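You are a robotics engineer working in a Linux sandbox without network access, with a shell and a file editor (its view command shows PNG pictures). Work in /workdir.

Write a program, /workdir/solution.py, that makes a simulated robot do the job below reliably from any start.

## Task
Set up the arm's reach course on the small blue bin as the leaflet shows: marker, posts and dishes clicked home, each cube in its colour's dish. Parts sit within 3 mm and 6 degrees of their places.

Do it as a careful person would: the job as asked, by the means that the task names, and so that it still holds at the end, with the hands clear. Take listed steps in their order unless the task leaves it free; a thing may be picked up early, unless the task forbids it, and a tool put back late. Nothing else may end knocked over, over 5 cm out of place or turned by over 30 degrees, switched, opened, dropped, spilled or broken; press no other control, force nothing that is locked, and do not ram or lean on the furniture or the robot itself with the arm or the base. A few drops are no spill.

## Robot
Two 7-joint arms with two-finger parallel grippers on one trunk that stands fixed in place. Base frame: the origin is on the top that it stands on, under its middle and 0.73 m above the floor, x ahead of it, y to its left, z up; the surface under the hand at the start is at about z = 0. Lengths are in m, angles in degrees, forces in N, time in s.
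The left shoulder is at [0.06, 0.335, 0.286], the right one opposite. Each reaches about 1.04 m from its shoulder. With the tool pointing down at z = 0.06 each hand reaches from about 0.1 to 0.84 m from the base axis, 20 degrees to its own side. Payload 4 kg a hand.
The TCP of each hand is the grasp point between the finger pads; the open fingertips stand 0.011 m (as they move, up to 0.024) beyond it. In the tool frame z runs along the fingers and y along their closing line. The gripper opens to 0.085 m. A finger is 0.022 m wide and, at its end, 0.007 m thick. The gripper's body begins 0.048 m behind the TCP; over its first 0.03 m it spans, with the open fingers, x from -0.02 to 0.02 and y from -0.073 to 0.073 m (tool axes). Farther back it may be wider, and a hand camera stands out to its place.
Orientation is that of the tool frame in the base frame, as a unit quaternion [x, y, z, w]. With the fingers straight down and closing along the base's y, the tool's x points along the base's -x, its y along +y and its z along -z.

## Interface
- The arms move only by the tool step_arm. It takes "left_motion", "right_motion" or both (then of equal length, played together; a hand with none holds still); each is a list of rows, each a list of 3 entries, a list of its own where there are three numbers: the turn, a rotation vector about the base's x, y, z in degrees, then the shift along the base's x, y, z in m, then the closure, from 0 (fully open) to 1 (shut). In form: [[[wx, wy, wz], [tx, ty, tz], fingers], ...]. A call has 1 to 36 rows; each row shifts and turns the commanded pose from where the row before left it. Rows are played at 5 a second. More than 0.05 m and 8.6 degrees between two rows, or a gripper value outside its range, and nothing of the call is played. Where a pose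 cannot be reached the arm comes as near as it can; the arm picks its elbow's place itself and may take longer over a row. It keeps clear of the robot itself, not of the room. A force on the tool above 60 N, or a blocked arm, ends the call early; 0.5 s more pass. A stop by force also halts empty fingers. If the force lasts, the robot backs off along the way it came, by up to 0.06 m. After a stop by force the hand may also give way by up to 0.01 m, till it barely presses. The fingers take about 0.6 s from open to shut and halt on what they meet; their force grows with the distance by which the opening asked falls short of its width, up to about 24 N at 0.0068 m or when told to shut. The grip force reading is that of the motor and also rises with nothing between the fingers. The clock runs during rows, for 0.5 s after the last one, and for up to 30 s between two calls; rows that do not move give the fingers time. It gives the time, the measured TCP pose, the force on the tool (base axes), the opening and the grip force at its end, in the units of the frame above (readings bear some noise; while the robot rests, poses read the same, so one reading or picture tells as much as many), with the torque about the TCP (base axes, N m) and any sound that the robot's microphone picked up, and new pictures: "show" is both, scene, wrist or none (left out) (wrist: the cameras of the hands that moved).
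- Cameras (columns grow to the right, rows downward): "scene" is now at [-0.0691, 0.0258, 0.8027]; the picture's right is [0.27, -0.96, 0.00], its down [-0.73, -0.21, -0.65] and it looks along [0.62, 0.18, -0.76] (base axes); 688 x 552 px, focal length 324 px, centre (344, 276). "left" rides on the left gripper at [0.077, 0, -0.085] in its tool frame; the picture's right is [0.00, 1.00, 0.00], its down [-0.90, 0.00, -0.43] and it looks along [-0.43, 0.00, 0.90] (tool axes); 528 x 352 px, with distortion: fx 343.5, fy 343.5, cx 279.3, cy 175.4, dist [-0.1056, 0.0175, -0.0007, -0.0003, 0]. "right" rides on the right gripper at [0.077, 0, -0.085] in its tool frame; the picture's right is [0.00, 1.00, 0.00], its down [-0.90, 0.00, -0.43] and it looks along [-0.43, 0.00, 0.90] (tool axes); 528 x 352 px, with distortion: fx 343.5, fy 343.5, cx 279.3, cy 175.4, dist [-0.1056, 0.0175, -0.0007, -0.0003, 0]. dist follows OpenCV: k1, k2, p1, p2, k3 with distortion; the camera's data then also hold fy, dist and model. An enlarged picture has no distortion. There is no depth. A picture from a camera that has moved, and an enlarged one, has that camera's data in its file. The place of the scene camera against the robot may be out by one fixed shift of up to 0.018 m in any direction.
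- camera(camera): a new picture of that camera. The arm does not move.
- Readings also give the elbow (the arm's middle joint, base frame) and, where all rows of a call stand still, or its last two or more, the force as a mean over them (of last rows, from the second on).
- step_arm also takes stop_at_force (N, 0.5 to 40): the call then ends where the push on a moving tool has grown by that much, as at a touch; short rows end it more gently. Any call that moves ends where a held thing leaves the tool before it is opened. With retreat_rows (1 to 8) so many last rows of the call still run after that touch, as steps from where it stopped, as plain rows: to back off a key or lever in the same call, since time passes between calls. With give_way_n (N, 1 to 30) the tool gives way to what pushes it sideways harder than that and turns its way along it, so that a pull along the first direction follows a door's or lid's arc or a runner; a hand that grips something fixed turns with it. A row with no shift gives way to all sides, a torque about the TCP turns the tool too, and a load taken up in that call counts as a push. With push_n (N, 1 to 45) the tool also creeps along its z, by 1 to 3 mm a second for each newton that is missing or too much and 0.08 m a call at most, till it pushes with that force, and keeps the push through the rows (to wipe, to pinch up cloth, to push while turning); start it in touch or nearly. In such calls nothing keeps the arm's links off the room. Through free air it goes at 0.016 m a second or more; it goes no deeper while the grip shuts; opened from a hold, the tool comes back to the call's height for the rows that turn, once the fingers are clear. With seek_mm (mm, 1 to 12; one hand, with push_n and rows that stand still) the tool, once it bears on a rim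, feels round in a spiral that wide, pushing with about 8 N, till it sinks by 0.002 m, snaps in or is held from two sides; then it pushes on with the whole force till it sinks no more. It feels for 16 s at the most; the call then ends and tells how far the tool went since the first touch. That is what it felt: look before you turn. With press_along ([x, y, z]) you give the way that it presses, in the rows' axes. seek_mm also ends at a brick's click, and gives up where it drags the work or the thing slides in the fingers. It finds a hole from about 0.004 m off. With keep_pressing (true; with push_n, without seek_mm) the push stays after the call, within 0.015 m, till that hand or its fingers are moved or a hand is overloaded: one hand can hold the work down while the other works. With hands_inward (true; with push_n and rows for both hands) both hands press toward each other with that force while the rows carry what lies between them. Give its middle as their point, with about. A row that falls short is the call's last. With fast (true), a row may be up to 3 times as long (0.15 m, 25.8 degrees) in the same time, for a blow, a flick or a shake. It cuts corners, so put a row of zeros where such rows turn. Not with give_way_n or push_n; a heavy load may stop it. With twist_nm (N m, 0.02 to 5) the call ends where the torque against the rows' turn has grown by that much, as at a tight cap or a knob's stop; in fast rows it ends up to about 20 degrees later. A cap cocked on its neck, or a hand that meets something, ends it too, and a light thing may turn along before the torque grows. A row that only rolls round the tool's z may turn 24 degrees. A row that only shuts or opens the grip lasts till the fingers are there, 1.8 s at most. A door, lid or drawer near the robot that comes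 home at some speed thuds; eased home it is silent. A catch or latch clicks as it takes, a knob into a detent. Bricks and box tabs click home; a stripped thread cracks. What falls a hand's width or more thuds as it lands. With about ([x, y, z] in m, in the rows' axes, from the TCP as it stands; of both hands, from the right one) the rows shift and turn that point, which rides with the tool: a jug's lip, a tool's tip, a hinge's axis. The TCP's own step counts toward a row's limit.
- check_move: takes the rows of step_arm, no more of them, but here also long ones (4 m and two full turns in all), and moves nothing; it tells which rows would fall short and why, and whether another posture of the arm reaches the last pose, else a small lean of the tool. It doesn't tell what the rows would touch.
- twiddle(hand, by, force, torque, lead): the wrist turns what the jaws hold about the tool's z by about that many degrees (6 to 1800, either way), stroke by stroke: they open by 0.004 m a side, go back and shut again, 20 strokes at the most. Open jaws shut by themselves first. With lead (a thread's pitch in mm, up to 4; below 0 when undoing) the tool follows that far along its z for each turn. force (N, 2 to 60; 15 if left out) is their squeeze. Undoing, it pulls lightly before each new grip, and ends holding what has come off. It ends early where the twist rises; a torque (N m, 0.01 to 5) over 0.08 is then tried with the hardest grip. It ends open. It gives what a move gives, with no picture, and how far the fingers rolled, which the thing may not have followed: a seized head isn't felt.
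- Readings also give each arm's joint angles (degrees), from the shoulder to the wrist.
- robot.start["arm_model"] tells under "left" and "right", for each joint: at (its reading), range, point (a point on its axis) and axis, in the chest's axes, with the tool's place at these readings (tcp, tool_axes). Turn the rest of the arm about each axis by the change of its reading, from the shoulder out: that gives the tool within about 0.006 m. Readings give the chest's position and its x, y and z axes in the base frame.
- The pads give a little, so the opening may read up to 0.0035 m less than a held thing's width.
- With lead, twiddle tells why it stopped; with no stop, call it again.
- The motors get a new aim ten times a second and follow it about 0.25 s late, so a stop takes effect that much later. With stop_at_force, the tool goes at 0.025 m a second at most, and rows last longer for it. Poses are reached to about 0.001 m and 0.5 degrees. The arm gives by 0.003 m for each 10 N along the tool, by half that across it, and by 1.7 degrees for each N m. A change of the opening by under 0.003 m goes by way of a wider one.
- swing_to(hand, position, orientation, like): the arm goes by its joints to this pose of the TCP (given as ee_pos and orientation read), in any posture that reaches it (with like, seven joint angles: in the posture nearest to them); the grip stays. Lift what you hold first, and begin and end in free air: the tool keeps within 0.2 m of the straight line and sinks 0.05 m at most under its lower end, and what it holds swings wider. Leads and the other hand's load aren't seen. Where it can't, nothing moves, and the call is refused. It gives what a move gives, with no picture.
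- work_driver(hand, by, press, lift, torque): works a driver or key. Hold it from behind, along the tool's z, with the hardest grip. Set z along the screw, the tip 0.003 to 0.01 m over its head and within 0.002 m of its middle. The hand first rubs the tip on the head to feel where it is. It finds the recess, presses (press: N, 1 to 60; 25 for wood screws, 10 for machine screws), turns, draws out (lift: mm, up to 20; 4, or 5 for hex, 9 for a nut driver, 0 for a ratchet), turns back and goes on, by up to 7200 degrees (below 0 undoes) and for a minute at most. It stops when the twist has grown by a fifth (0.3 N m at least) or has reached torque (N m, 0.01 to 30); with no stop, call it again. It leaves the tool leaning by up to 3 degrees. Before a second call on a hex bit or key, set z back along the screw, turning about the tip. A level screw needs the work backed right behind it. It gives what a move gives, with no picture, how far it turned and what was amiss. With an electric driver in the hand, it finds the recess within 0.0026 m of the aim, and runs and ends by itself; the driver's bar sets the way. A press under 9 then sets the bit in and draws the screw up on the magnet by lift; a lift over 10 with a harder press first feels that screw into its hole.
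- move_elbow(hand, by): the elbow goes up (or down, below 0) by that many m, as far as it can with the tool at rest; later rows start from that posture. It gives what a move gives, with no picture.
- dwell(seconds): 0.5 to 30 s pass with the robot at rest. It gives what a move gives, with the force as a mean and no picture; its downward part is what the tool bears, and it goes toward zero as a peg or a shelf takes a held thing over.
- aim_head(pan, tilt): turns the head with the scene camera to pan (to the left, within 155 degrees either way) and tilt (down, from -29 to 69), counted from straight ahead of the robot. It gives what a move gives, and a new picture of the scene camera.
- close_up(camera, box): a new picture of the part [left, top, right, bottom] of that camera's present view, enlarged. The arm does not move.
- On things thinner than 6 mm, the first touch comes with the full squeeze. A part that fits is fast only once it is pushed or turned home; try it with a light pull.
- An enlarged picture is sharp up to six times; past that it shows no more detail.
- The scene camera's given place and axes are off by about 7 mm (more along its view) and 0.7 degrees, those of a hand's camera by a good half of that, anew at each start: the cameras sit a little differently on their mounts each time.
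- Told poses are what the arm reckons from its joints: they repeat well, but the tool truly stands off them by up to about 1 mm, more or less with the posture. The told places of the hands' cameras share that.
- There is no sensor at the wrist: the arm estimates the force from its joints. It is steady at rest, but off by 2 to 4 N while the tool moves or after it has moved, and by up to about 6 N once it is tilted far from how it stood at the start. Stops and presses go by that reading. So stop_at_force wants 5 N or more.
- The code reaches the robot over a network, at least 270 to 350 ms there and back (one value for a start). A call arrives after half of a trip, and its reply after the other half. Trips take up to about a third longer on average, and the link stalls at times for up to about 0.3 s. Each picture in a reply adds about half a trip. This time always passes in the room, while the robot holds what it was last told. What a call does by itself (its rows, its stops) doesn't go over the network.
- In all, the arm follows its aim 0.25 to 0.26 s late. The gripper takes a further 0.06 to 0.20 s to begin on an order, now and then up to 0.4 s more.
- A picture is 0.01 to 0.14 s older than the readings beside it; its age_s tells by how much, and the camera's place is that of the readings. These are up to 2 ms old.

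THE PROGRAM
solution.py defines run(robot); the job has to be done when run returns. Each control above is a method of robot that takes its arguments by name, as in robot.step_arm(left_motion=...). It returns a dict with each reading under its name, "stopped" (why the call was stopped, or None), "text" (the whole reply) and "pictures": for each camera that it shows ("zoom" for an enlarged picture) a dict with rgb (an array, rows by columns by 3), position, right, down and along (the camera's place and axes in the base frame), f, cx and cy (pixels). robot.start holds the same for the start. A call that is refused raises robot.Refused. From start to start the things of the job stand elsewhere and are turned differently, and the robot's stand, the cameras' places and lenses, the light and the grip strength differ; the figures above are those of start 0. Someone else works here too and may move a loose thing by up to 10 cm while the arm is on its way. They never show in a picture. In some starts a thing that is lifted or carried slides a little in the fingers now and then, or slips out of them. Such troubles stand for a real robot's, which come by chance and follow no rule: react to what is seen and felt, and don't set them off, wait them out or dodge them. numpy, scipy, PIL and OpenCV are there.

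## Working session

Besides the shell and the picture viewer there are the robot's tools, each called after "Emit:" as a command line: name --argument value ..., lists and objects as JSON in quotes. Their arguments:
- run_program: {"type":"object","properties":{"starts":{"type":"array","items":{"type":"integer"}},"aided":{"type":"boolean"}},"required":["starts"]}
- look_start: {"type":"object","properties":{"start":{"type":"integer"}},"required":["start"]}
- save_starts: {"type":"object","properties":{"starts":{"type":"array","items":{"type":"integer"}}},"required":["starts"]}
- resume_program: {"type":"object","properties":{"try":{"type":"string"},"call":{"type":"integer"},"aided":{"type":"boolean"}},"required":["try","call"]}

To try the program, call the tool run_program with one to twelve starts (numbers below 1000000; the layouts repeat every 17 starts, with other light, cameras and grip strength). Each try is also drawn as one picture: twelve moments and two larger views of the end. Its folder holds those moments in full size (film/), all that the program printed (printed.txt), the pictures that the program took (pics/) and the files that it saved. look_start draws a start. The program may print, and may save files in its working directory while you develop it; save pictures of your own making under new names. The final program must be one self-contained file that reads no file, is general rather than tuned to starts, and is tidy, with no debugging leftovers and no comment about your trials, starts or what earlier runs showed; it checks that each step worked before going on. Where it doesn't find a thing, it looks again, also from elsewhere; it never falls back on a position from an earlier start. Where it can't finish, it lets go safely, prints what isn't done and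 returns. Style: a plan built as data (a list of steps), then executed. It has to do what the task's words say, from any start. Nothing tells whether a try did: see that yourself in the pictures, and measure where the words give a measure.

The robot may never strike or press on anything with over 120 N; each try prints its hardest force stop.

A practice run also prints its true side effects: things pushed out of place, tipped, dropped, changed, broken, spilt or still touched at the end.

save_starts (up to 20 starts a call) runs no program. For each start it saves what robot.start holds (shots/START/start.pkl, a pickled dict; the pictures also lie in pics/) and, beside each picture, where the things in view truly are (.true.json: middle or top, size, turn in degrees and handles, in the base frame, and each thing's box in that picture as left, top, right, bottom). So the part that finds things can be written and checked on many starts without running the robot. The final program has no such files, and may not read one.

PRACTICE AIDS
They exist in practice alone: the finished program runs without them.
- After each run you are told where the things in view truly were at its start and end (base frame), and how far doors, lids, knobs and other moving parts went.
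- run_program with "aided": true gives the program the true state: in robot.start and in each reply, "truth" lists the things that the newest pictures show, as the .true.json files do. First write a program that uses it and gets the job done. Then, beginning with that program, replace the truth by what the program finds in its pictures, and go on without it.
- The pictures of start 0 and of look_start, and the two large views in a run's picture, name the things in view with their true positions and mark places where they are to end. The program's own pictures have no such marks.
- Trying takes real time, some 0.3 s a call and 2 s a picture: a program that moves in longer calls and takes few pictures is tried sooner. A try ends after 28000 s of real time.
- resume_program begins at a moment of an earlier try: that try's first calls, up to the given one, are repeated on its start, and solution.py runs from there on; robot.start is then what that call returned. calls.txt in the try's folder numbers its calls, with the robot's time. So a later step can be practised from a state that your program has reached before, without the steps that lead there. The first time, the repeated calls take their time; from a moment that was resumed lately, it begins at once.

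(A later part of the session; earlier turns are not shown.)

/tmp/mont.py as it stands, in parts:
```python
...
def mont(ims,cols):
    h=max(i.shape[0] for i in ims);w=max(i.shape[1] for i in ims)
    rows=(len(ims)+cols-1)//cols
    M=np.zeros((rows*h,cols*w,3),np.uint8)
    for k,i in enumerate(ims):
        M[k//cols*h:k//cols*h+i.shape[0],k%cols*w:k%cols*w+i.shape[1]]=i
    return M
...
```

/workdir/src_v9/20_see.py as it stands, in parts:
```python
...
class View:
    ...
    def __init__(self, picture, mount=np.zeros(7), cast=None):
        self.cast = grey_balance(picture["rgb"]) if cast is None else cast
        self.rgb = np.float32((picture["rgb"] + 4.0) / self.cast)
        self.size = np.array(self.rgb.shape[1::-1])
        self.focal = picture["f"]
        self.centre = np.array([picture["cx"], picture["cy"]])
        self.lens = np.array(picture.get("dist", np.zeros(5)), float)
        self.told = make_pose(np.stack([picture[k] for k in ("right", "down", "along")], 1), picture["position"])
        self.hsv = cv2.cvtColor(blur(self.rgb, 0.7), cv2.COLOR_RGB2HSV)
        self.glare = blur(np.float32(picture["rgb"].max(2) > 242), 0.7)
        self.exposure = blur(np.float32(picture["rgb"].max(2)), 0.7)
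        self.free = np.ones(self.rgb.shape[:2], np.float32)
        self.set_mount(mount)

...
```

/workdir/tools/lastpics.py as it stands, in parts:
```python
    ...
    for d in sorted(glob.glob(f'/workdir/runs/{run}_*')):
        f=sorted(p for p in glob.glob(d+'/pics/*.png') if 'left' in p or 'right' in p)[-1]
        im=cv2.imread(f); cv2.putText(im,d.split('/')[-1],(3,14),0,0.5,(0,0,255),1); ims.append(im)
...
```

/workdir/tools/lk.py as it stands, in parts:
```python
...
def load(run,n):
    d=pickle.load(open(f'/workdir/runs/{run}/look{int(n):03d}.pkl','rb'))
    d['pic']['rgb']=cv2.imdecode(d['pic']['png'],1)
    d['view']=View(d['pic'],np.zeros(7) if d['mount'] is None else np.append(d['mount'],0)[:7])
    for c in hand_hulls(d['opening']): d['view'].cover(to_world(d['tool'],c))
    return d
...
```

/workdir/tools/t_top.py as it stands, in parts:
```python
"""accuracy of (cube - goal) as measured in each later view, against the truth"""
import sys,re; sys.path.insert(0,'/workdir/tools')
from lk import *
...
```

Emit:
run_program --starts '[207,208,210,213,216,219,224,226,235,222,231,241]' --aided false

```text
start 207: the program ran to its end; ended at 833 s after 371 calls; force stops 0; side effects: none; picture: runs/022_start207/film.png
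truly, at the start (base frame, m): target cube middle [0.376, 0.312, 0.016], turned -13.0 degrees; target cube middle [0.02, 0.136, 0.016], turned 114.0 degrees; target cube middle [0.292, 0.337, 0.016], turned -112.0 degrees; target cube middle [0.09, 0.223, 0.016], turned 173.0 degrees; start marker middle [0.117, -0.18, 0.015], turned -49.0 degrees; target post middle [0.107, -0.117, 0.025], turned 33.0 degrees; target dish middle [0.175, 0.367, 0.012], turned -145.0 degrees; target post middle [0.355, -0.105, 0.038], turned 91.0 degrees; target dish middle [0.462, 0.286, 0.012], turned 92.0 degrees; target post middle [0.181, -0.109, 0.045], turned 91.0 degrees; target dish middle [0.193, 0.268, 0.012], turned 114.0 degrees; target post middle [0.297, -0.106, 0.052], turned 91.0 degrees; target dish middle [0.366, 0.232, 0.012], turned 84.0 degrees; peg plate middle [0.258, 0.08, 0.125], turned 90.0 degrees; small bin lid middle [0.255, 0.08, 0.119], turned 90.0 degrees; small bin middle [0.255, 0.08, 0.063], turned 90.0 degrees
truly, at the end (base frame, m): target cube middle [0.301, 0.036, 0.194], turned -89.0 degrees; target cube middle [0.255, 0.125, 0.209], turned 0.0 degrees; target cube middle [0.211, 0.036, 0.223], turned 179.0 degrees; target cube middle [0.164, 0.079, 0.237], turned 90.0 degrees; start marker middle [0.347, 0.126, 0.136], turned 42.0 degrees; target post middle [0.302, 0.036, 0.146], turned 93.0 degrees; target dish middle [0.302, 0.036, 0.173], turned -129.0 degrees; target post middle [0.255, 0.126, 0.153], turned 92.0 degrees; target dish middle [0.255, 0.126, 0.187], turned 92.0 degrees; target post middle [0.21, 0.036, 0.16], turned 122.0 degrees; target dish middle [0.21, 0.036, 0.201], turned 116.0 degrees; target post middle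 [0.164, 0.08, 0.167], turned 107.0 degrees; target dish middle [0.164, 0.08, 0.215], turned 9.0 degrees; wheel roller middle [0.143, -0.597, 0.02], turned 90.0 degrees; wheel roller middle [0.143, -0.649, 0.02], turned 90.0 degrees; power plug middle [0.247, 0.589, 0.008], turned 90.0 degrees
The course is set up.

start 208: the program ran to its end; ended at 599 s after 293 calls; force stops 0; side effects: none; picture: runs/022_start208/film.png
truly, at the start (base frame, m): target cube middle [0.9, 0.291, 0.016], turned 169.0 degrees; target cube middle [0.653, 0.573, 0.016], turned 71.0 degrees; target cube middle [0.673, 0.368, 0.016], turned -138.0 degrees; target cube middle [0.729, 0.492, 0.016], turned 21.0 degrees; start marker middle [0.558, 0.052, 0.015], turned 134.0 degrees; target post middle [0.418, -0.054, 0.025], turned -82.0 degrees; target dish middle [0.723, 0.406, 0.012], turned -46.0 degrees; target post middle [0.497, 0.01, 0.038], turned 44.0 degrees; target dish middle [0.826, 0.243, 0.012], turned -73.0 degrees; target post middle [0.377, 0.136, 0.045], turned 44.0 degrees; target dish middle [0.639, 0.477, 0.012], turned 116.0 degrees; target post middle [0.457, 0.052, 0.052], turned 44.0 degrees; target dish middle [0.793, 0.353, 0.012], turned 128.0 degrees; course leaflet middle [0.324, 0.542, 0.133], turned 60.0 degrees; peg plate middle [0.592, 0.228, 0.125], turned 45.0 degrees; small bin lid middle [0.59, 0.23, 0.119], turned 45.0 degrees
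truly, at the end (base frame, m): target cube middle [0.593, 0.162, 0.194], turned 136.0 degrees; target cube middle [0.623, 0.259, 0.209], turned 45.0 degrees; target cube middle [0.525, 0.226, 0.223], turned -134.0 degrees; target cube middle [0.525, 0.29, 0.237], turned 46.0 degrees; start marker middle [0.688, 0.194, 0.136], turned 149.0 degrees; target post middle [0.592, 0.162, 0.146], turned -37.0 degrees; target dish middle [0.592, 0.162, 0.173], turned -74.0 degrees; target post middle [0.623, 0.259, 0.153], turned 44.0 degrees; target dish middle [0.623, 0.258, 0.187], turned -102.0 degrees; target post middle [0.527, 0.227, 0.16], turned 29.0 degrees; target dish middle [0.527, 0.227, 0.201], turned 86.0 degrees; target post middle [0.526, 0.291, 0.167], turned 104.0 degrees; target dish middle [0.526, 0.291, 0.215], turned 52.0 degrees; course leaflet middle [0.324, 0.542, 0.133], turned 60.0 degrees
The course is set up.

start 210: the program ran to its end; ended at 599 s after 294 calls; force stops 0; side effects: none; picture: runs/022_start210/film.png
truly, at the start (base frame, m): target cube middle [0.699, 0.472, 0.016], turned -118.0 degrees; target cube middle [0.839, 0.318, 0.016], turned -78.0 degrees; target cube middle [0.729, 0.424, 0.016], turned -144.0 degrees; target cube middle [0.887, 0.351, 0.016], turned 127.0 degrees; start marker middle [0.513, -0.093, 0.015], turned 5.0 degrees; target post middle [0.356, 0.273, 0.025], turned 16.0 degrees; target dish middle [0.63, 0.43, 0.012], turned -67.0 degrees; target post middle [0.491, 0.042, 0.038], turned 42.0 degrees; target post middle [0.375, 0.171, 0.045], turned 42.0 degrees; target dish middle [0.62, 0.601, 0.012], turned -103.0 degrees; target post middle [0.452, 0.085, 0.052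], turned 42.0 degrees; target dish middle [0.579, 0.514, 0.012], turned -1.0 degrees; course leaflet middle [0.306, 0.512, 0.133], turned 45.0 degrees; post holder middle [0.452, 0.085, 0.009], turned 42.0 degrees; peg plate middle [0.592, 0.228, 0.125], turned 45.0 degrees; small bin lid middle [0.59, 0.23, 0.119], turned 45.0 degrees
truly, at the end (base frame, m): target cube middle [0.592, 0.167, 0.194], turned -135.0 degrees; target cube middle [0.625, 0.262, 0.208], turned -45.0 degrees; target cube middle [0.528, 0.232, 0.223], turned 135.0 degrees; target cube middle [0.528, 0.295, 0.236], turned 135.0 degrees; start marker middle [0.689, 0.196, 0.136], turned 65.0 degrees; target post middle [0.593, 0.165, 0.146], turned -15.0 degrees; target dish middle [0.593, 0.165, 0.173], turned -36.0 degrees; target post middle [0.624, 0.261, 0.153], turned 87.0 degrees; target dish middle [0.624, 0.261, 0.187], turned 123.0 degrees; target post middle [0.528, 0.231, 0.16], turned 27.0 degrees; target dish middle [0.528, 0.231, 0.201], turned -104.0 degrees; target post middle [0.527, 0.295, 0.167], turned 87.0 degrees; target dish middle [0.527, 0.295, 0.215], turned -1.0 degrees; course leaflet middle [0.306, 0.512, 0.133], turned 45.0 degrees
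The course is set up.

start 213: the program ran to its end; ended at 1558 s after 604 calls; force stops 0; side effects: course dish green on the floor; picture: runs/022_start213/film.png
truly, at the start (base frame, m): target cube middle [0.612, 0.617, 0.016], turned 42.0 degrees; target cube middle [0.555, 0.562, 0.016], turned 54.0 degrees; target cube middle [0.868, 0.376, 0.016], turned 16.0 degrees; target cube middle [0.496, 0.53, 0.016], turned 26.0 degrees; start marker middle [0.528, 0.055, 0.015], turned -120.0 degrees; target post middle [0.371, 0.072, 0.025], turned -110.0 degrees; target dish middle [0.75, 0.473, 0.012], turned 44.0 degrees; target post middle [0.432, 0.129, 0.038], turned 43.0 degrees; target dish middle [0.825, 0.307, 0.012], turned -107.0 degrees; target post middle [0.314, 0.256, 0.045], turned 43.0 degrees; target dish middle [0.656, 0.437, 0.012], turned -16.0 degrees; target post middle [0.393, 0.171, 0.052], turned 43.0 degrees; target dish middle [0.731, 0.365, 0.012], turned 149.0 degrees; peg plate middle [0.557, 0.263, 0.125], turned 45.0 degrees; small bin lid middle [0.555, 0.265, 0.119], turned 45.0 degrees; course leaflet middle [0.232, 0.575, 0.133], turned 28.0 degrees
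truly, at the end (base frame, m): target cube middle [0.556, 0.198, 0.194], turned -45.0 degrees; target cube middle [0.555, 0.562, 0.016], turned 54.0 degrees; target cube middle [0.491, 0.262, 0.223], turned -45.0 degrees; target cube middle [0.489, 0.326, 0.237], turned 45.0 degrees; start marker middle [0.651, 0.229, 0.136], turned -105.0 degrees; target post middle [0.555, 0.198, 0.146], turned -51.0 degrees; target dish middle [0.555, 0.198, 0.173], turned -1.0 degrees; target post middle [0.586, 0.294, 0.154], turned 43.0 degrees; target dish middle [0.761, -0.344, -0.718], turned -7.0 degrees; target post middle [0.49, 0.263, 0.16], turned 28.0 degrees; target dish middle [0.49, 0.262, 0.201], turned -30.0 degrees; target post middle [0.49, 0.327, 0.167], turned 65.0 degrees; target dish middle [0.49, 0.327, 0.215], turned 86.0 degrees; course leaflet middle [0.232, 0.575, 0.133], turned 28.0 degrees
put in the green dish: the green dish slipped out of the fingers
put in the green dish: the green dish slipped out of the fingers
put in the green dish: the green dish was not found
put in the green dish: the green dish was not found
put in the green dish: the green dish was not found
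put in the green dish: the green dish was not found
put in the green dish: the green dish was not found
put in the green dish: the green dish was not found
put in the green dish: the green dish was not found
put in the green dish: the green dish was not found
put in the green dish: the green dish was not found
put in the green dish: the green dish was not found
put in the green dish: the green dish was not found
Not done: green dish, green cube

start 216: the program ran to its end; ended at 959 s after 368 calls; force stops 0; side effects: none; picture: runs/022_start216/film.png
truly, at the start (base frame, m): target cube middle [0.839, 0.315, 0.016], turned 175.0 degrees; target cube middle [0.636, 0.541, 0.016], turned 66.0 degrees; target cube middle [0.704, 0.497, 0.016], turned -143.0 degrees; target cube middle [0.683, 0.617, 0.016], turned 16.0 degrees; start marker middle [0.363, -0.05, 0.015], turned -174.0 degrees; target post middle [0.578, 0.034, 0.025], turned -162.0 degrees; target dish middle [0.623, 0.434, 0.012], turned -143.0 degrees; target post middle [0.48, 0.11, 0.038], turned 42.0 degrees; target dish middle [0.754, 0.448, 0.012], turned -59.0 degrees; target post middle [0.364, 0.239, 0.045], turned 42.0 degrees; target dish middle [0.547, 0.522, 0.012], turned -61.0 degrees; target post middle [0.442, 0.153, 0.052], turned 42.0 degrees; target dish middle [0.716, 0.324, 0.012], turned -129.0 degrees; course leaflet middle [0.327, 0.561, 0.133], turned 43.0 degrees; peg plate middle [0.592, 0.228, 0.125], turned 45.0 degrees; small bin lid middle [0.59, 0.23, 0.119], turned 45.0 degrees
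truly, at the end (base frame, m): target cube middle [0.6, 0.192, 0.194], turned 124.0 degrees; target cube middle [0.647, 0.28, 0.209], turned 35.0 degrees; target cube middle [0.704, 0.497, 0.016], turned -143.0 degrees; target cube middle [0.558, 0.328, 0.237], turned -55.0 degrees; start marker middle [0.699, 0.205, 0.136], turned 164.0 degrees; target post middle [0.599, 0.191, 0.146], turned -173.0 degrees; target dish middle [0.599, 0.191, 0.173], turned 105.0 degrees; target post middle [0.647, 0.28, 0.153], turned 32.0 degrees; target dish middle [0.647, 0.28, 0.187], turned -99.0 degrees; target post middle [0.485, 0.208, 0.008], turned 51.0 degrees; target dish middle [0.547, 0.522, 0.012], turned -61.0 degrees; target post middle [0.557, 0.329, 0.167], turned 33.0 degrees; target dish middle [0.558, 0.329, 0.215], turned -154.0 degrees; course leaflet middle [0.327, 0.561, 0.133], turned 43.0 degrees
put in the orange post: the orange post slipped out of the fingers
put in the orange post: the orange post cannot be reached
put in the orange post: the orange post cannot be reached
put in the orange post: the orange post cannot be reached
put in the orange post: the fingers missed the orange post
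put in the orange post: the orange post cannot be reached
put in the orange post: the orange post cannot be reached
put in the yellow dish: the yellow dish slipped out of the fingers
put in the orange post: the orange post cannot be reached
put in the orange post: the orange post cannot be reached
put in the orange post: the orange post cannot be reached
put in the orange post: the fingers missed the orange post
put in the orange post: the orange post was not where it had been seen
put in the orange post: the fingers missed the orange post
Not done: orange post, orange dish, orange cube

start 219: the program ran to its end; ended at 634 s after 295 calls; force stops 0; side effects: none; picture: runs/022_start219/film.png
truly, at the start (base frame, m): target cube middle [0.905, 0.327, 0.016], turned -173.0 degrees; target cube middle [0.652, 0.541, 0.016], turned 22.0 degrees; target cube middle [0.804, 0.35, 0.016], turned 2.0 degrees; target cube middle [0.639, 0.47, 0.016], turned -67.0 degrees; start marker middle [0.555, 0.056, 0.015], turned 131.0 degrees; target post middle [0.333, 0.251, 0.025], turned 96.0 degrees; target dish middle [0.698, 0.411, 0.012], turned 57.0 degrees; target post middle [0.494, 0.03, 0.038], turned 45.0 degrees; target dish middle [0.848, 0.251, 0.012], turned 94.0 degrees; target post middle [0.371, 0.153, 0.045], turned 45.0 degrees; target dish middle [0.501, 0.495, 0.012], turned -176.0 degrees; target post middle [0.453, 0.071, 0.052], turned 45.0 degrees; target dish middle [0.729, 0.331, 0.012], turned 42.0 degrees; course leaflet middle [0.339, 0.571, 0.133], turned 44.0 degrees; post holder middle [0.453, 0.071, 0.009], turned 45.0 degrees; peg plate middle [0.592, 0.228, 0.125], turned 45.0 degrees
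truly, at the end (base frame, m): target cube middle [0.592, 0.165, 0.194], turned 135.0 degrees; target cube middle [0.624, 0.261, 0.209], turned -45.0 degrees; target cube middle [0.528, 0.229, 0.223], turned -45.0 degrees; target cube middle [0.528, 0.293, 0.237], turned -45.0 degrees; start marker middle [0.688, 0.195, 0.136], turned 146.0 degrees; target post middle [0.592, 0.164, 0.146], turned 66.0 degrees; target dish middle [0.592, 0.164, 0.173], turned 12.0 degrees; target post middle [0.623, 0.26, 0.153], turned 90.0 degrees; target dish middle [0.624, 0.26, 0.187], turned 79.0 degrees; target post middle [0.527, 0.229, 0.16], turned 90.0 degrees; target dish middle [0.527, 0.229, 0.201], turned 124.0 degrees; target post middle [0.527, 0.293, 0.167], turned 60.0 degrees; target dish middle [0.528, 0.293, 0.215], turned 42.0 degrees; course leaflet middle [0.339, 0.571, 0.133], turned 44.0 degrees
The course is set up.

start 224: the program ran to its end; ended at 770 s after 349 calls; force stops 0; side effects: none; picture: runs/022_start224/film.png
truly, at the start (base frame, m): target cube middle [0.376, 0.312, 0.016], turned -13.0 degrees; target cube middle [0.02, 0.136, 0.016], turned 114.0 degrees; target cube middle [0.292, 0.337, 0.016], turned -112.0 degrees; target cube middle [0.09, 0.223, 0.016], turned 173.0 degrees; start marker middle [0.117, -0.18, 0.015], turned -49.0 degrees; target post middle [0.107, -0.117, 0.025], turned 33.0 degrees; target dish middle [0.175, 0.367, 0.012], turned -145.0 degrees; target post middle [0.355, -0.105, 0.038], turned 91.0 degrees; target dish middle [0.462, 0.286, 0.012], turned 92.0 degrees; target post middle [0.181, -0.109, 0.045], turned 91.0 degrees; target dish middle [0.193, 0.268, 0.012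], turned 114.0 degrees; target post middle [0.297, -0.106, 0.052], turned 91.0 degrees; target dish middle [0.366, 0.232, 0.012], turned 84.0 degrees; peg plate middle [0.258, 0.08, 0.125], turned 90.0 degrees; small bin lid middle [0.255, 0.08, 0.119], turned 90.0 degrees; small bin middle [0.255, 0.08, 0.063], turned 90.0 degrees
truly, at the end (base frame, m): target cube middle [0.301, 0.034, 0.194], turned -1.0 degrees; target cube middle [0.256, 0.125, 0.209], turned -1.0 degrees; target cube middle [0.21, 0.035, 0.223], turned 180.0 degrees; target cube middle [0.163, 0.08, 0.237], turned 0.0 degrees; start marker middle [0.348, 0.124, 0.136], turned 45.0 degrees; target post middle [0.301, 0.034, 0.146], turned 46.0 degrees; target dish middle [0.301, 0.034, 0.173], turned -131.0 degrees; target post middle [0.256, 0.124, 0.153], turned 121.0 degrees; target dish middle [0.256, 0.124, 0.187], turned 91.0 degrees; target post middle [0.209, 0.035, 0.16], turned 91.0 degrees; target dish middle [0.21, 0.035, 0.201], turned 115.0 degrees; target post middle [0.164, 0.08, 0.167], turned 61.0 degrees; target dish middle [0.164, 0.079, 0.215], turned 8.0 degrees; wheel roller middle [0.143, -0.597, 0.02], turned 90.0 degrees; wheel roller middle [0.143, -0.649, 0.02], turned 90.0 degrees; power plug middle [0.247, 0.589, 0.008], turned 90.0 degrees
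The course is set up.

start 226: the program ran to its end; ended at 677 s after 309 calls; force stops 0; side effects: none; picture: runs/022_start226/film.png
truly, at the start (base frame, m): target cube middle [0.462, 0.452, 0.016], turned -86.0 degrees; target cube middle [0.651, 0.425, 0.016], turned 179.0 degrees; target cube middle [0.866, 0.335, 0.016], turned 77.0 degrees; start marker middle [0.518, 0.004, 0.015], turned 68.0 degrees; target post middle [0.599, -0.018, 0.025], turned -89.0 degrees; target dish middle [0.724, 0.381, 0.012], turned -13.0 degrees; target post middle [0.43, 0.132, 0.038], turned 39.0 degrees; target dish middle [0.755, 0.501, 0.012], turned 17.0 degrees; target post middle [0.321, 0.267, 0.045], turned 39.0 degrees; target dish middle [0.584, 0.483, 0.012], turned -107.0 degrees; target post middle [0.394, 0.177, 0.052], turned 39.0 degrees; course leaflet middle [0.296, 0.49, 0.133], turned 46.0 degrees
truly, at the end (base frame, m): target cube middle [0.589, 0.164, 0.195], turned -45.0 degrees; target cube middle [0.619, 0.26, 0.209], turned -136.0 degrees; target cube middle [0.524, 0.229, 0.223], turned 134.0 degrees; target cube middle [0.524, 0.294, 0.236], turned 46.0 degrees; start marker middle [0.686, 0.195, 0.136], turned 128.0 degrees; target post middle [0.59, 0.164, 0.146], turned -89.0 degrees; target dish middle [0.59, 0.164, 0.173], turned -42.0 degrees; target post middle [0.621, 0.26, 0.153], turned 38.0 degrees; target dish middle [0.621, 0.26, 0.187], turned -27.0 degrees; target post middle [0.525, 0.229, 0.16], turned -7.0 degrees; target dish middle [0.525, 0.229, 0.201], turned -122.0 degrees; target post middle [0.524, 0.293, 0.167], turned 39.0 degrees; target dish middle [0.524, 0.293, 0.215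], turned 19.0 degrees; course leaflet middle [0.307, 0.487, 0.133], turned 48.0 degrees
The course is set up.

start 235: the program ran to its end; ended at 1921 s after 548 calls; force stops 0; side effects: none; picture: runs/022_start235/film.png
truly, at the start (base frame, m): target cube middle [0.779, 0.291, 0.016], turned -116.0 degrees; target cube middle [0.597, 0.454, 0.016], turned 78.0 degrees; target cube middle [0.861, 0.378, 0.016], turned -102.0 degrees; target cube middle [0.658, 0.404, 0.016], turned 23.0 degrees; start marker middle [0.474, 0.011, 0.016], turned -86.0 degrees; target post middle [0.531, -0.003, 0.007], turned -128.0 degrees; target dish middle [0.715, 0.356, 0.012], turned -153.0 degrees; target post middle [0.431, 0.127, 0.038], turned 37.0 degrees; target dish middle [0.881, 0.268, 0.012], turned 118.0 degrees; target post middle [0.325, 0.266, 0.045], turned 37.0 degrees; target dish middle [0.49, 0.461, 0.012], turned -125.0 degrees; target post middle [0.395, 0.174, 0.052], turned 37.0 degrees; target dish middle [0.773, 0.409, 0.012], turned 51.0 degrees; post holder middle [0.395, 0.174, 0.009], turned 37.0 degrees; peg plate middle [0.592, 0.228, 0.125], turned 45.0 degrees; small bin lid middle [0.59, 0.23, 0.119], turned 45.0 degrees
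truly, at the end (base frame, m): target cube middle [0.592, 0.166, 0.195], turned -136.0 degrees; target cube middle [0.624, 0.262, 0.209], turned 135.0 degrees; target cube middle [0.527, 0.233, 0.223], turned -135.0 degrees; target cube middle [0.526, 0.295, 0.237], turned 44.0 degrees; start marker middle [0.352, -0.004, 0.016], turned -86.0 degrees; target post middle [0.592, 0.167, 0.146], turned 5.0 degrees; target dish middle [0.592, 0.167, 0.173], turned 177.0 degrees; target post middle [0.624, 0.263, 0.153], turned 8.0 degrees; target dish middle [0.624, 0.263, 0.187], turned 148.0 degrees; target post middle [0.528, 0.232, 0.16], turned 52.0 degrees; target dish middle [0.528, 0.232, 0.201], turned -140.0 degrees; target post middle [0.527, 0.296, 0.167], turned 82.0 degrees; target dish middle [0.527, 0.296, 0.215], turned 7.0 degrees; course leaflet middle [0.368, 0.593, 0.133], turned 53.0 degrees
truly, parts that move: left window sash turns from 0 (shut) to 80 (open) degrees: 0 at the start, 0 to 0 on the way, 0 at the end
put in the start marker: the start marker cannot be reached
put in the start marker: the start marker cannot be reached
put in the start marker: the fingers missed the start marker
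put in the start marker: the fingers missed the start marker
put in the start marker: the start marker cannot be reached
put in the start marker: the arm was stopped on its way
put in the start marker: the start marker was not where it had been seen
put in the start marker: the fingers missed the start marker
put in the start marker: the arm was stopped on its way
put in the start marker: the arm was stopped on its way
put in the start marker: the arm was stopped on its way
put in the start marker: the arm was stopped on its way
put in the start marker: the arm was stopped on its way
Not done: start marker

start 222: the program ran to its end; ended at 722 s after 334 calls; force stops 0; side effects: none; picture: runs/022_start222/film.png
truly, at the start (base frame, m): target cube middle [0.931, 0.321, 0.016], turned -72.0 degrees; target cube middle [0.549, 0.492, 0.016], turned -139.0 degrees; target cube middle [0.691, 0.522, 0.016], turned 72.0 degrees; target cube middle [0.58, 0.55, 0.016], turned -89.0 degrees; start marker middle [0.7, 0.039, 0.015], turned -62.0 degrees; target post middle [0.386, 0.339, 0.025], turned -109.0 degrees; target dish middle [0.458, 0.413, 0.012], turned 144.0 degrees; target post middle [0.541, 0.033, 0.038], turned 46.0 degrees; target dish middle [0.843, 0.282, 0.012], turned -119.0 degrees; target post middle [0.416, 0.154, 0.045], turned 46.0 degrees; target dish middle [0.741, 0.434, 0.012], turned 146.0 degrees; target post middle [0.499, 0.073, 0.052], turned 46.0 degrees; target dish middle [0.677, 0.373, 0.012], turned 47.0 degrees; course leaflet middle [0.296, 0.539, 0.133], turned 56.0 degrees; peg plate middle [0.592, 0.228, 0.125], turned 45.0 degrees; small bin lid middle [0.59, 0.23, 0.119], turned 45.0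 degrees
truly, at the end (base frame, m): target cube middle [0.587, 0.16, 0.194], turned -44.0 degrees; target cube middle [0.618, 0.258, 0.209], turned -134.0 degrees; target cube middle [0.523, 0.228, 0.223], turned 45.0 degrees; target cube middle [0.522, 0.292, 0.237], turned -135.0 degrees; start marker middle [0.684, 0.192, 0.136], turned -92.0 degrees; target post middle [0.587, 0.162, 0.146], turned -125.0 degrees; target dish middle [0.587, 0.162, 0.173], turned 129.0 degrees; target post middle [0.619, 0.257, 0.153], turned 16.0 degrees; target dish middle [0.619, 0.257, 0.187], turned -103.0 degrees; target post middle [0.522, 0.227, 0.16], turned 60.0 degrees; target dish middle [0.522, 0.227, 0.201], turned 147.0 degrees; target post middle [0.522, 0.291, 0.167], turned 104.0 degrees; target dish middle [0.522, 0.291, 0.215], turned 94.0 degrees; course leaflet middle [0.296, 0.539, 0.133], turned 56.0 degrees
The course is set up.

start 231: the program ran to its end; ended at 607 s after 295 calls; force stops 0; side effects: none; picture: runs/022_start231/film.png
truly, at the start (base frame, m): target cube middle [0.788, 0.49, 0.016], turned -87.0 degrees; target cube middle [0.676, 0.476, 0.016], turned 131.0 degrees; target cube middle [0.728, 0.514, 0.016], turned 151.0 degrees; target cube middle [0.517, 0.674, 0.016], turned 0.0 degrees; start marker middle [0.439, 0.032, 0.016], turned 130.0 degrees; target post middle [0.371, 0.103, 0.025], turned -127.0 degrees; target dish middle [0.703, 0.377, 0.012], turned 66.0 degrees; target post middle [0.44, 0.114, 0.038], turned 39.0 degrees; target dish middle [0.606, 0.512, 0.012], turned 145.0 degrees; target post middle [0.332, 0.251, 0.045], turned 39.0 degrees; target dish middle [0.432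, 0.552, 0.012], turned 30.0 degrees; target post middle [0.404, 0.16, 0.052], turned 39.0 degrees; target dish middle [0.8, 0.402, 0.012], turned -42.0 degrees; peg plate middle [0.522, 0.298, 0.125], turned 45.0 degrees; small bin lid middle [0.52, 0.3, 0.119], turned 45.0 degrees; course leaflet middle [0.207, 0.597, 0.133], turned 59.0 degrees
truly, at the end (base frame, m): target cube middle [0.521, 0.234, 0.194], turned -134.0 degrees; target cube middle [0.55, 0.33, 0.209], turned 136.0 degrees; target cube middle [0.454, 0.299, 0.222], turned 136.0 degrees; target cube middle [0.453, 0.363, 0.236], turned -45.0 degrees; start marker middle [0.616, 0.267, 0.136], turned -86.0 degrees; target post middle [0.52, 0.235, 0.146], turned -111.0 degrees; target dish middle [0.52, 0.235, 0.173], turned 82.0 degrees; target post middle [0.551, 0.331, 0.153], turned 84.0 degrees; target dish middle [0.551, 0.331, 0.187], turned 131.0 degrees; target post middle [0.455, 0.299, 0.16], turned 39.0 degrees; target dish middle [0.455, 0.299, 0.201], turned 31.0 degrees; target post middle [0.453, 0.364, 0.167], turned 99.0 degrees; target dish middle [0.454, 0.364, 0.215], turned 4.0 degrees; course leaflet middle [0.207, 0.597, 0.133], turned 59.0 degrees
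The course is set up.

start 241: the program ran to its end; ended at 797 s after 366 calls; force stops 0; side effects: none; picture: runs/022_start241/film.png
truly, at the start (base frame, m): target cube middle [0.376, 0.312, 0.016], turned -13.0 degrees; target cube middle [0.02, 0.136, 0.016], turned 114.0 degrees; target cube middle [0.292, 0.337, 0.016], turned -112.0 degrees; target cube middle [0.09, 0.223, 0.016], turned 173.0 degrees; start marker middle [0.117, -0.18, 0.015], turned -49.0 degrees; target post middle [0.107, -0.117, 0.025], turned 33.0 degrees; target dish middle [0.175, 0.367, 0.012], turned -145.0 degrees; target post middle [0.355, -0.105, 0.038], turned 91.0 degrees; target dish middle [0.462, 0.286, 0.012], turned 92.0 degrees; target post middle [0.181, -0.109, 0.045], turned 91.0 degrees; target dish middle [0.193, 0.268, 0.012], turned 114.0 degrees; target post middle [0.297, -0.106, 0.052], turned 91.0 degrees; target dish middle [0.366, 0.232, 0.012], turned 84.0 degrees; peg plate middle [0.258, 0.08, 0.125], turned 90.0 degrees; small bin lid middle [0.255, 0.08, 0.119], turned 90.0 degrees; small bin middle [0.255, 0.08, 0.063], turned 90.0 degrees
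truly, at the end (base frame, m): target cube middle [0.302, 0.034, 0.194], turned 0.0 degrees; target cube middle [0.258, 0.125, 0.208], turned 0.0 degrees; target cube middle [0.211, 0.035, 0.223], turned -89.0 degrees; target cube middle [0.165, 0.08, 0.237], turned 90.0 degrees; start marker middle [0.349, 0.125, 0.136], turned 41.0 degrees; target post middle [0.302, 0.035, 0.146], turned 22.0 degrees; target dish middle [0.302, 0.035, 0.173], turned -131.0 degrees; target post middle [0.257, 0.125, 0.153], turned 118.0 degrees; target dish middle [0.257, 0.125, 0.187], turned 91.0 degrees; target post middle [0.21, 0.036, 0.16], turned 92.0 degrees; target dish middle [0.211, 0.036, 0.201], turned 115.0 degrees; target post middle [0.164, 0.081, 0.167], turned 121.0 degrees; target dish middle [0.164, 0.081, 0.215], turned 16.0 degrees; wheel roller middle [0.143, -0.597, 0.02], turned 90.0 degrees; wheel roller middle [0.143, -0.649, 0.02], turned 90.0 degrees; power plug middle [0.247, 0.589, 0.008], turned 90.0 degrees
The course is set up.
```

```bash
cd /workdir; for s in 213 216 235; do ls runs/022_start$s; ls runs/022_start$s/pics | wc -l; done; head -c 1500 runs/022_start213/calls.txt; ls tools
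```

```text
calls.txt
film
film.png
pics
printed.txt
solution.py
490
calls.txt
film
film.png
pics
printed.txt
solution.py
250
calls.txt
film
film.png
pics
printed.txt
solution.py
338
1 4.2 s swing_to
2 8.5 s swing_to
3 8.9 s camera
4 9.5 s close_up
5 10.2 s close_up
6 14.9 s swing_to
7 15.3 s camera
8 19.1 s swing_to
9 19.4 s camera
10 25.0 s swing_to
11 30.0 s swing_to
12 35.0 s swing_to
13 35.2 s camera
14 40.3 s swing_to
15 40.6 s camera
16 46.8 s swing_to
17 52.6 s swing_to
18 52.9 s camera
19 57.6 s swing_to
20 57.9 s camera
21 73.2 s swing_to
22 73.6 s camera
23 78.9 s step_arm
24 81.6 s swing_to
25 82.0 s camera
26 86.2 s step_arm
27 86.6 s camera
28 88.8 s step_arm
29 90.7 s step_arm
30 91.0 s camera
31 93.5 s step_arm
32 94.9 s swing_to
33 97.1 s swing_to
34 97.4 s camera
35 101.7 s step_arm
36 102.0 s camera
37 103.6 s step_arm
38 107.3 s step_arm
39 108.6 s step_arm
40 111.1 s step_arm
41 111.5 s camera
42 114.2 s step_arm
43 116.5 s swing_to
44 116.9 s camera
45 121.5 s step_arm
46 121.9 s camera
47 124.1 s step_arm
48 125.5 s step_arm
49 125.8 s camera
50 128.6 s step_arm
51 131.3 s swing_to
52 131.6 s camera
53 136.0 s step_arm
54 136.3 s camera
55 137.9 s step_arm
56 141.6 s step_arm
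57 142.9 s step_arm
58 145.2 s step_arm
59 145.5 s camera
60 148.2 s step_arm
61 153.6 s swing_to
62 153.9 s camera
63 158.3 s step_arm
64 158.6 s camera
65 160.9 s step_arm
66 162.1 s step_arm
67 162.4 s camera
68 164.9 s step_arm
69 166.6 s swing_to
70 168.6 s swing_to
71 168.9 s camera
72 173.2 s step_arm
73 173.5 s camera
74 175.1 s step_arm
75 178.6 s step_arm
76 181.1 s step_arm
77 183.3 s step_arm
78 183.6 s camera
79 186.1 s step_arm
80 189.5 s swing_tobase.py
build.py
creep.py
crops.py
data.py
ed.py
endt.py
exp.py
fp.sh
kin.py
lastpics.py
lg.sh
lib.py
lk.py
m.py
mont.py
offs.py
ov.py
platemove.py
summ.py
t6.py
t_absent.py
t_aim.py
t_alley.py
t_cube.py
t_cubeerr.py
t_cubes.py
t_cubes2.py
t_cubes3.py
t_drop.py
t_follow.py
t_fp.py
t_hand.py
t_hand2.py
t_mask.py
t_mount.py
t_not.py
t_noted.py
t_pin.py
t_plan.py
t_prop.py
t_refit.py
t_spot.py
t_spot2.py
t_st.py
t_sunk.py
t_tight.py
t_tint.py
t_tint2.py
t_top.py
t_why.py
unused.py
x_alley.py
x_drop.py
```

View /workdir/runs/022_start213/film.png

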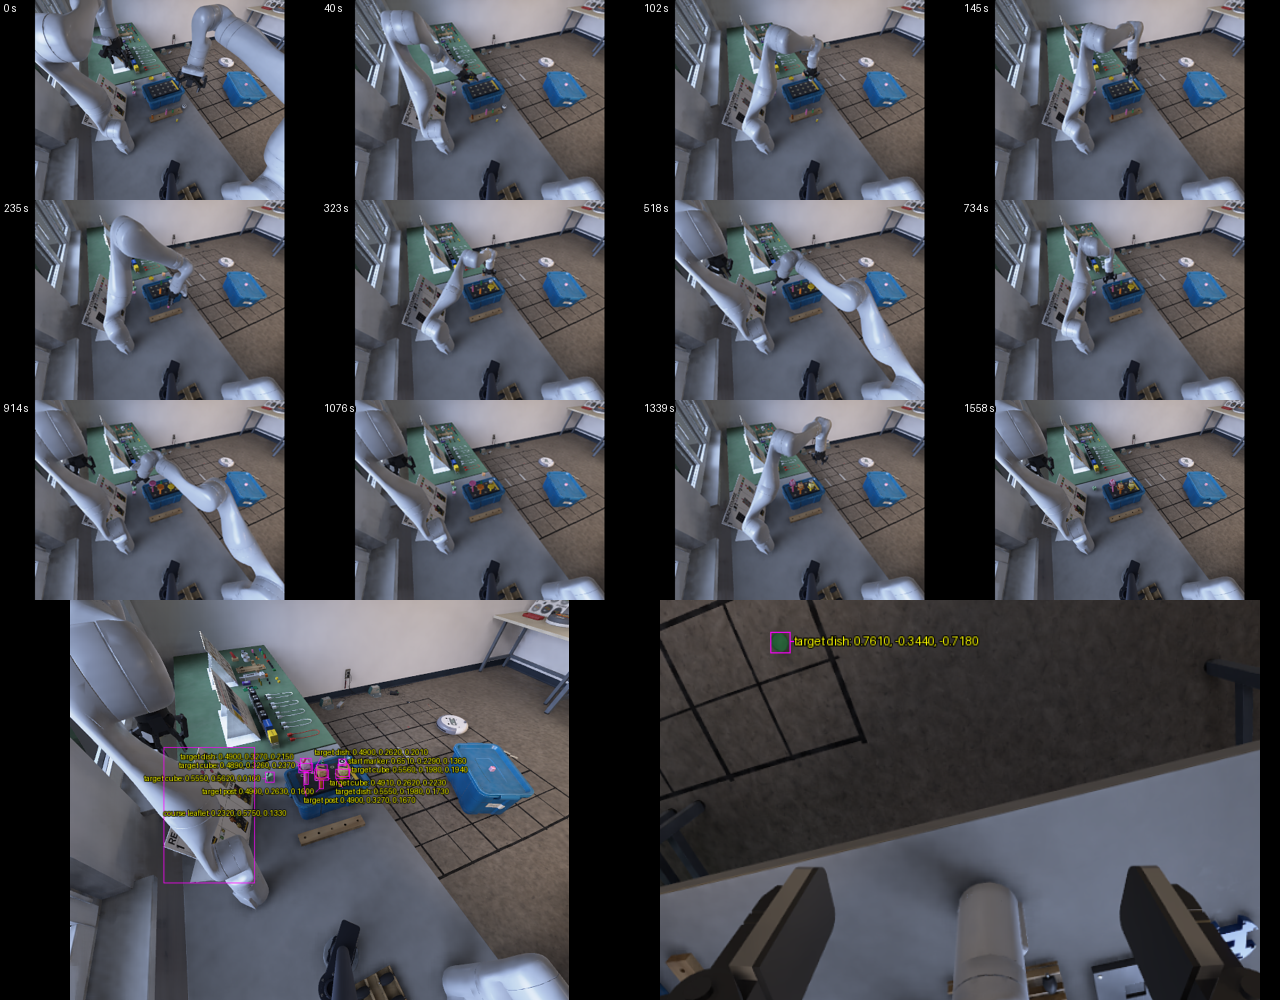

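```bash
cd /workdir; cat tools/mont.py; sed -n '150,260p' runs/022_start213/calls.txt | tr '\n' ';'; echo; ls runs/022_start213/pics | grep png | sed -n '40,110p' | tr '\n' ' '
```

```text
import pickle,cv2,numpy as np,sys
def mont(ims,cols):
    h=max(i.shape[0] for i in ims);w=max(i.shape[1] for i in ims)
    rows=(len(ims)+cols-1)//cols
    M=np.zeros((rows*h,cols*w,3),np.uint8)
    for k,i in enumerate(ims):
        M[k//cols*h:k//cols*h+i.shape[0],k%cols*w:k%cols*w+i.shape[1]]=i
    return M
if __name__=='__main__':
  for name,ss in (('a',range(0,6)),('b',range(6,12)),('c',range(12,17))):
    ims=[]
    for s in ss:
        d=pickle.load(open(f'shots/{s}/start.pkl','rb'))
        im=d['pictures']['scene']['rgb'][:,:,::-1].copy()
        cv2.putText(im,str(s),(5,25),0,1,(0,0,255),2)
        ims.append(im)
    cv2.imwrite(f'view/scenes_{name}.png',mont(ims,3))
150 318.6 s camera;151 322.9 s step_arm;152 323.3 s camera;153 326.1 s step_arm;154 328.6 s swing_to;155 329.1 s camera;156 341.6 s step_arm;157 345.4 s swing_to;158 345.7 s camera;159 349.9 s step_arm;160 350.2 s camera;161 352.3 s step_arm;162 354.2 s step_arm;163 356.5 s step_arm;164 358.8 s swing_to;165 361.3 s swing_to;166 363.1 s step_arm;167 365.3 s step_arm;168 368.5 s swing_to;169 368.9 s camera;170 373.1 s swing_to;171 373.5 s camera;172 378.0 s swing_to;173 378.3 s camera;174 383.7 s swing_to;175 384.0 s camera;176 389.7 s swing_to;177 390.1 s camera;178 395.7 s swing_to;179 396.0 s camera;180 401.2 s swing_to;181 401.5 s camera;182 411.9 s swing_to;183 412.4 s camera;184 417.3 s swing_to;185 417.6 s camera;186 423.7 s swing_to;187 424.0 s camera;188 429.8 s swing_to;189 430.1 s camera;190 438.0 s swing_to;191 438.4 s camera;192 442.5 s swing_to;193 446.1 s swing_to;194 446.5 s camera;195 450.6 s swing_to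;196 450.9 s camera;197 458.2 s swing_to;198 458.5 s camera;199 463.9 s swing_to;200 464.3 s camera;201 469.3 s swing_to;202 474.7 s swing_to;203 475.0 s camera;204 480.6 s swing_to;205 485.5 s swing_to;206 485.8 s camera;207 491.3 s swing_to;208 496.5 s swing_to;209 501.7 s swing_to;210 502.0 s camera;211 505.2 s swing_to;212 505.6 s camera;213 510.3 s swing_to;214 510.7 s camera;215 517.5 s swing_to;216 517.9 s camera;217 522.3 s swing_to;218 522.6 s camera;219 526.8 s swing_to;220 527.2 s camera;221 532.8 s swing_to;222 533.2 s camera;223 538.1 s swing_to;224 538.5 s camera;225 543.0 s swing_to;226 543.4 s camera;227 550.9 s swing_to;228 551.2 s camera;229 557.6 s swing_to;230 557.9 s camera;231 561.7 s swing_to;232 562.1 s camera;233 565.4 s swing_to;234 565.8 s camera;235 568.6 s swing_to;236 568.9 s camera;237 572.2 s swing_to;238 572.6 s camera;239 578.3 s swing_to;240 578.7 s camera;241 586.0 s swing_to;242 586.4 s camera;243 594.0 s swing_to;244 594.3 s camera;245 598.0 s swing_to;246 598.4 s camera;247 606.0 s swing_to;248 606.3 s camera;249 611.1 s swing_to;250 611.5 s camera;251 615.6 s swing_to;252 615.9 s camera;253 621.8 s swing_to;254 622.2 s camera;255 627.1 s swing_to;256 627.4 s camera;257 632.3 s swing_to;258 632.6 s camera;259 638.9 s swing_to;260 639.3 s camera;
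130_left.png 135_left.png 137_left.png 143_left.png 146_left.png 149_left.png 152_left.png 155_left.png 158_left.png 164_left.png 168_left.png 170_left.png 173_left.png 179_left.png 182_left.png 184_left.png 188_left.png 192_left.png 194_left.png 204_left.png 206_left.png 208_left.png 211_left.png 213_left.png 215_left.png 217_left.png 220_left.png 222_left.png 224_left.png 226_left.png 229_left.png 232_left.png 234_left.png 236_left.png 239_left.png 242_right.png 245_right.png 250_right.png 252_right.png 254_right.png 257_right.png 259_right.png 261_right.png 263_right.png 265_right.png 267_right.png 270_right.png 272_right.png 274_right.png 276_right.png 278_right.png 280_right.png 282_right.png 285_right.png 287_right.png 289_right.png 291_right.png 293_right.png 295_right.png 298_right.png 300_right.png 302_right.png 304_right.png 306_right.png 308_right.png 314_left.png 316_left.png 318_left.png 320_left.png 322_left.png 324_left.png 
```

```bash
cd /workdir; cat > tools/seq.py <<'EOF'
"""seq.py out.png rundir first last [scale] [cols]: montage of a run's pictures"""
import sys,glob,os,cv2,json,numpy as np
sys.path.insert(0,'/workdir/tools')
from mont import mont
out,d,a,b=sys.argv[1],sys.argv[2],int(sys.argv[3]),int(sys.argv[4])
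sc=float(sys.argv[5]) if len(sys.argv)>5 else 0.6
cols=int(sys.argv[6]) if len(sys.argv)>6 else 4
ims=[]
for f in sorted(glob.glob(d+'/pics/*.png'),key=lambda f:int(os.path.basename(f).split('_')[0])):
    n=int(os.path.basename(f).split('_')[0])
    if a<=n<=b:
        im=cv2.resize(cv2.imread(f),None,fx=sc,fy=sc,interpolation=cv2.INTER_AREA)
        j=json.load(open(f[:-4]+'.json')) if os.path.exists(f[:-4]+'.json') else {}
        cv2.putText(im,os.path.basename(f)[:-4],(3,14),0,0.5,(0,0,255),1)
        ims.append(im)
        print(os.path.basename(f),np.round(j.get('position',[0,0,0]),3),np.round(j.get('along',[0,0,0]),2),j.get('t',''))
cv2.imwrite(out,mont(ims,cols))
EOF
cat runs/022_start213/pics/130_left.json; echo; python3 tools/seq.py view/a.png runs/022_start213 155 213 0.6 4; sed -n '120,168p' runs/022_start213/calls.txt | tr '\n' ';'
```

```text
{"position": [0.4184, 0.0813, 0.1497], "right": [-0.9649, -0.2627, -0.0001], "down": [-0.2147, 0.7882, 0.5767], "along": [-0.1515, 0.5565, -0.8169], "f": 343.5, "cx": 279.3, "cy": 175.4, "fy": 343.5, "dist": [-0.1056, 0.0175, -0.0007, -0.0003, 0], "model": "radial", "age_s": 0.03}
155_left.png [0.589 0.164 0.385] [-0.19  0.2  -0.96] 
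158_left.png [0.599 0.154 0.305] [-0.19  0.2  -0.96] 
164_left.png [0.588 0.164 0.384] [-0.19  0.19 -0.96] 
168_left.png [0.84  0.307 0.23 ] [-0.1 -0.  -1. ] 
170_left.png [0.864 0.306 0.161] [-0.09 -0.   -1.  ] 
173_left.png [0.865 0.306 0.136] [-0.09  0.01 -1.  ] 
179_left.png [0.809 0.303 0.393] [-0.12  0.   -0.99] 
182_left.png [0.857 0.308 0.231] [-0.09 -0.02 -1.  ] 
184_left.png [0.882 0.316 0.16 ] [-0.09 -0.03 -1.  ] 
188_left.png [0.851 0.304 0.393] [-0.12 -0.   -0.99] 
192_left.png [0.798 0.387 0.162] [-0.13 -0.81 -0.58] 
194_left.png [0.802 0.35  0.098] [-0.12 -0.81 -0.58] 
204_left.png [0.789 0.198 0.393] [-0.12  0.   -0.99] 
206_left.png [0.598 0.336 0.507] [-0.11 -0.36 -0.92] 
208_left.png [0.642 0.344 0.374] [ 0.18 -0.33 -0.93] 
211_left.png [ 0.555 -0.025  0.374] [-0.1   0.36 -0.93] 
213_left.png [0.725 0.261 0.392] [-0.06  0.11 -0.99] 
120 262.6 s camera;121 264.6 s step_arm;122 266.5 s step_arm;123 266.8 s camera;124 269.3 s step_arm;125 272.0 s swing_to;126 272.4 s camera;127 276.7 s step_arm;128 277.1 s camera;129 278.6 s step_arm;130 282.3 s step_arm;131 285.1 s step_arm;132 286.9 s step_arm;133 289.3 s step_arm;134 289.6 s camera;135 291.5 s step_arm;136 294.6 s swing_to;137 295.1 s camera;138 299.3 s step_arm;139 299.6 s camera;140 301.8 s step_arm;141 303.7 s step_arm;142 304.1 s camera;143 306.9 s step_arm;144 308.6 s step_arm;145 311.1 s step_arm;146 313.1 s swing_to;147 313.4 s camera;148 316.1 s step_arm;149 318.2 s swing_to;150 318.6 s camera;151 322.9 s step_arm;152 323.3 s camera;153 326.1 s step_arm;154 328.6 s swing_to;155 329.1 s camera;156 341.6 s step_arm;157 345.4 s swing_to;158 345.7 s camera;159 349.9 s step_arm;160 350.2 s camera;161 352.3 s step_arm;162 354.2 s step_arm;163 356.5 s step_arm;164 358.8 s swing_to;165 361.3 s swing_to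;166 363.1 s step_arm;167 365.3 s step_arm;168 368.5 s swing_to;
```

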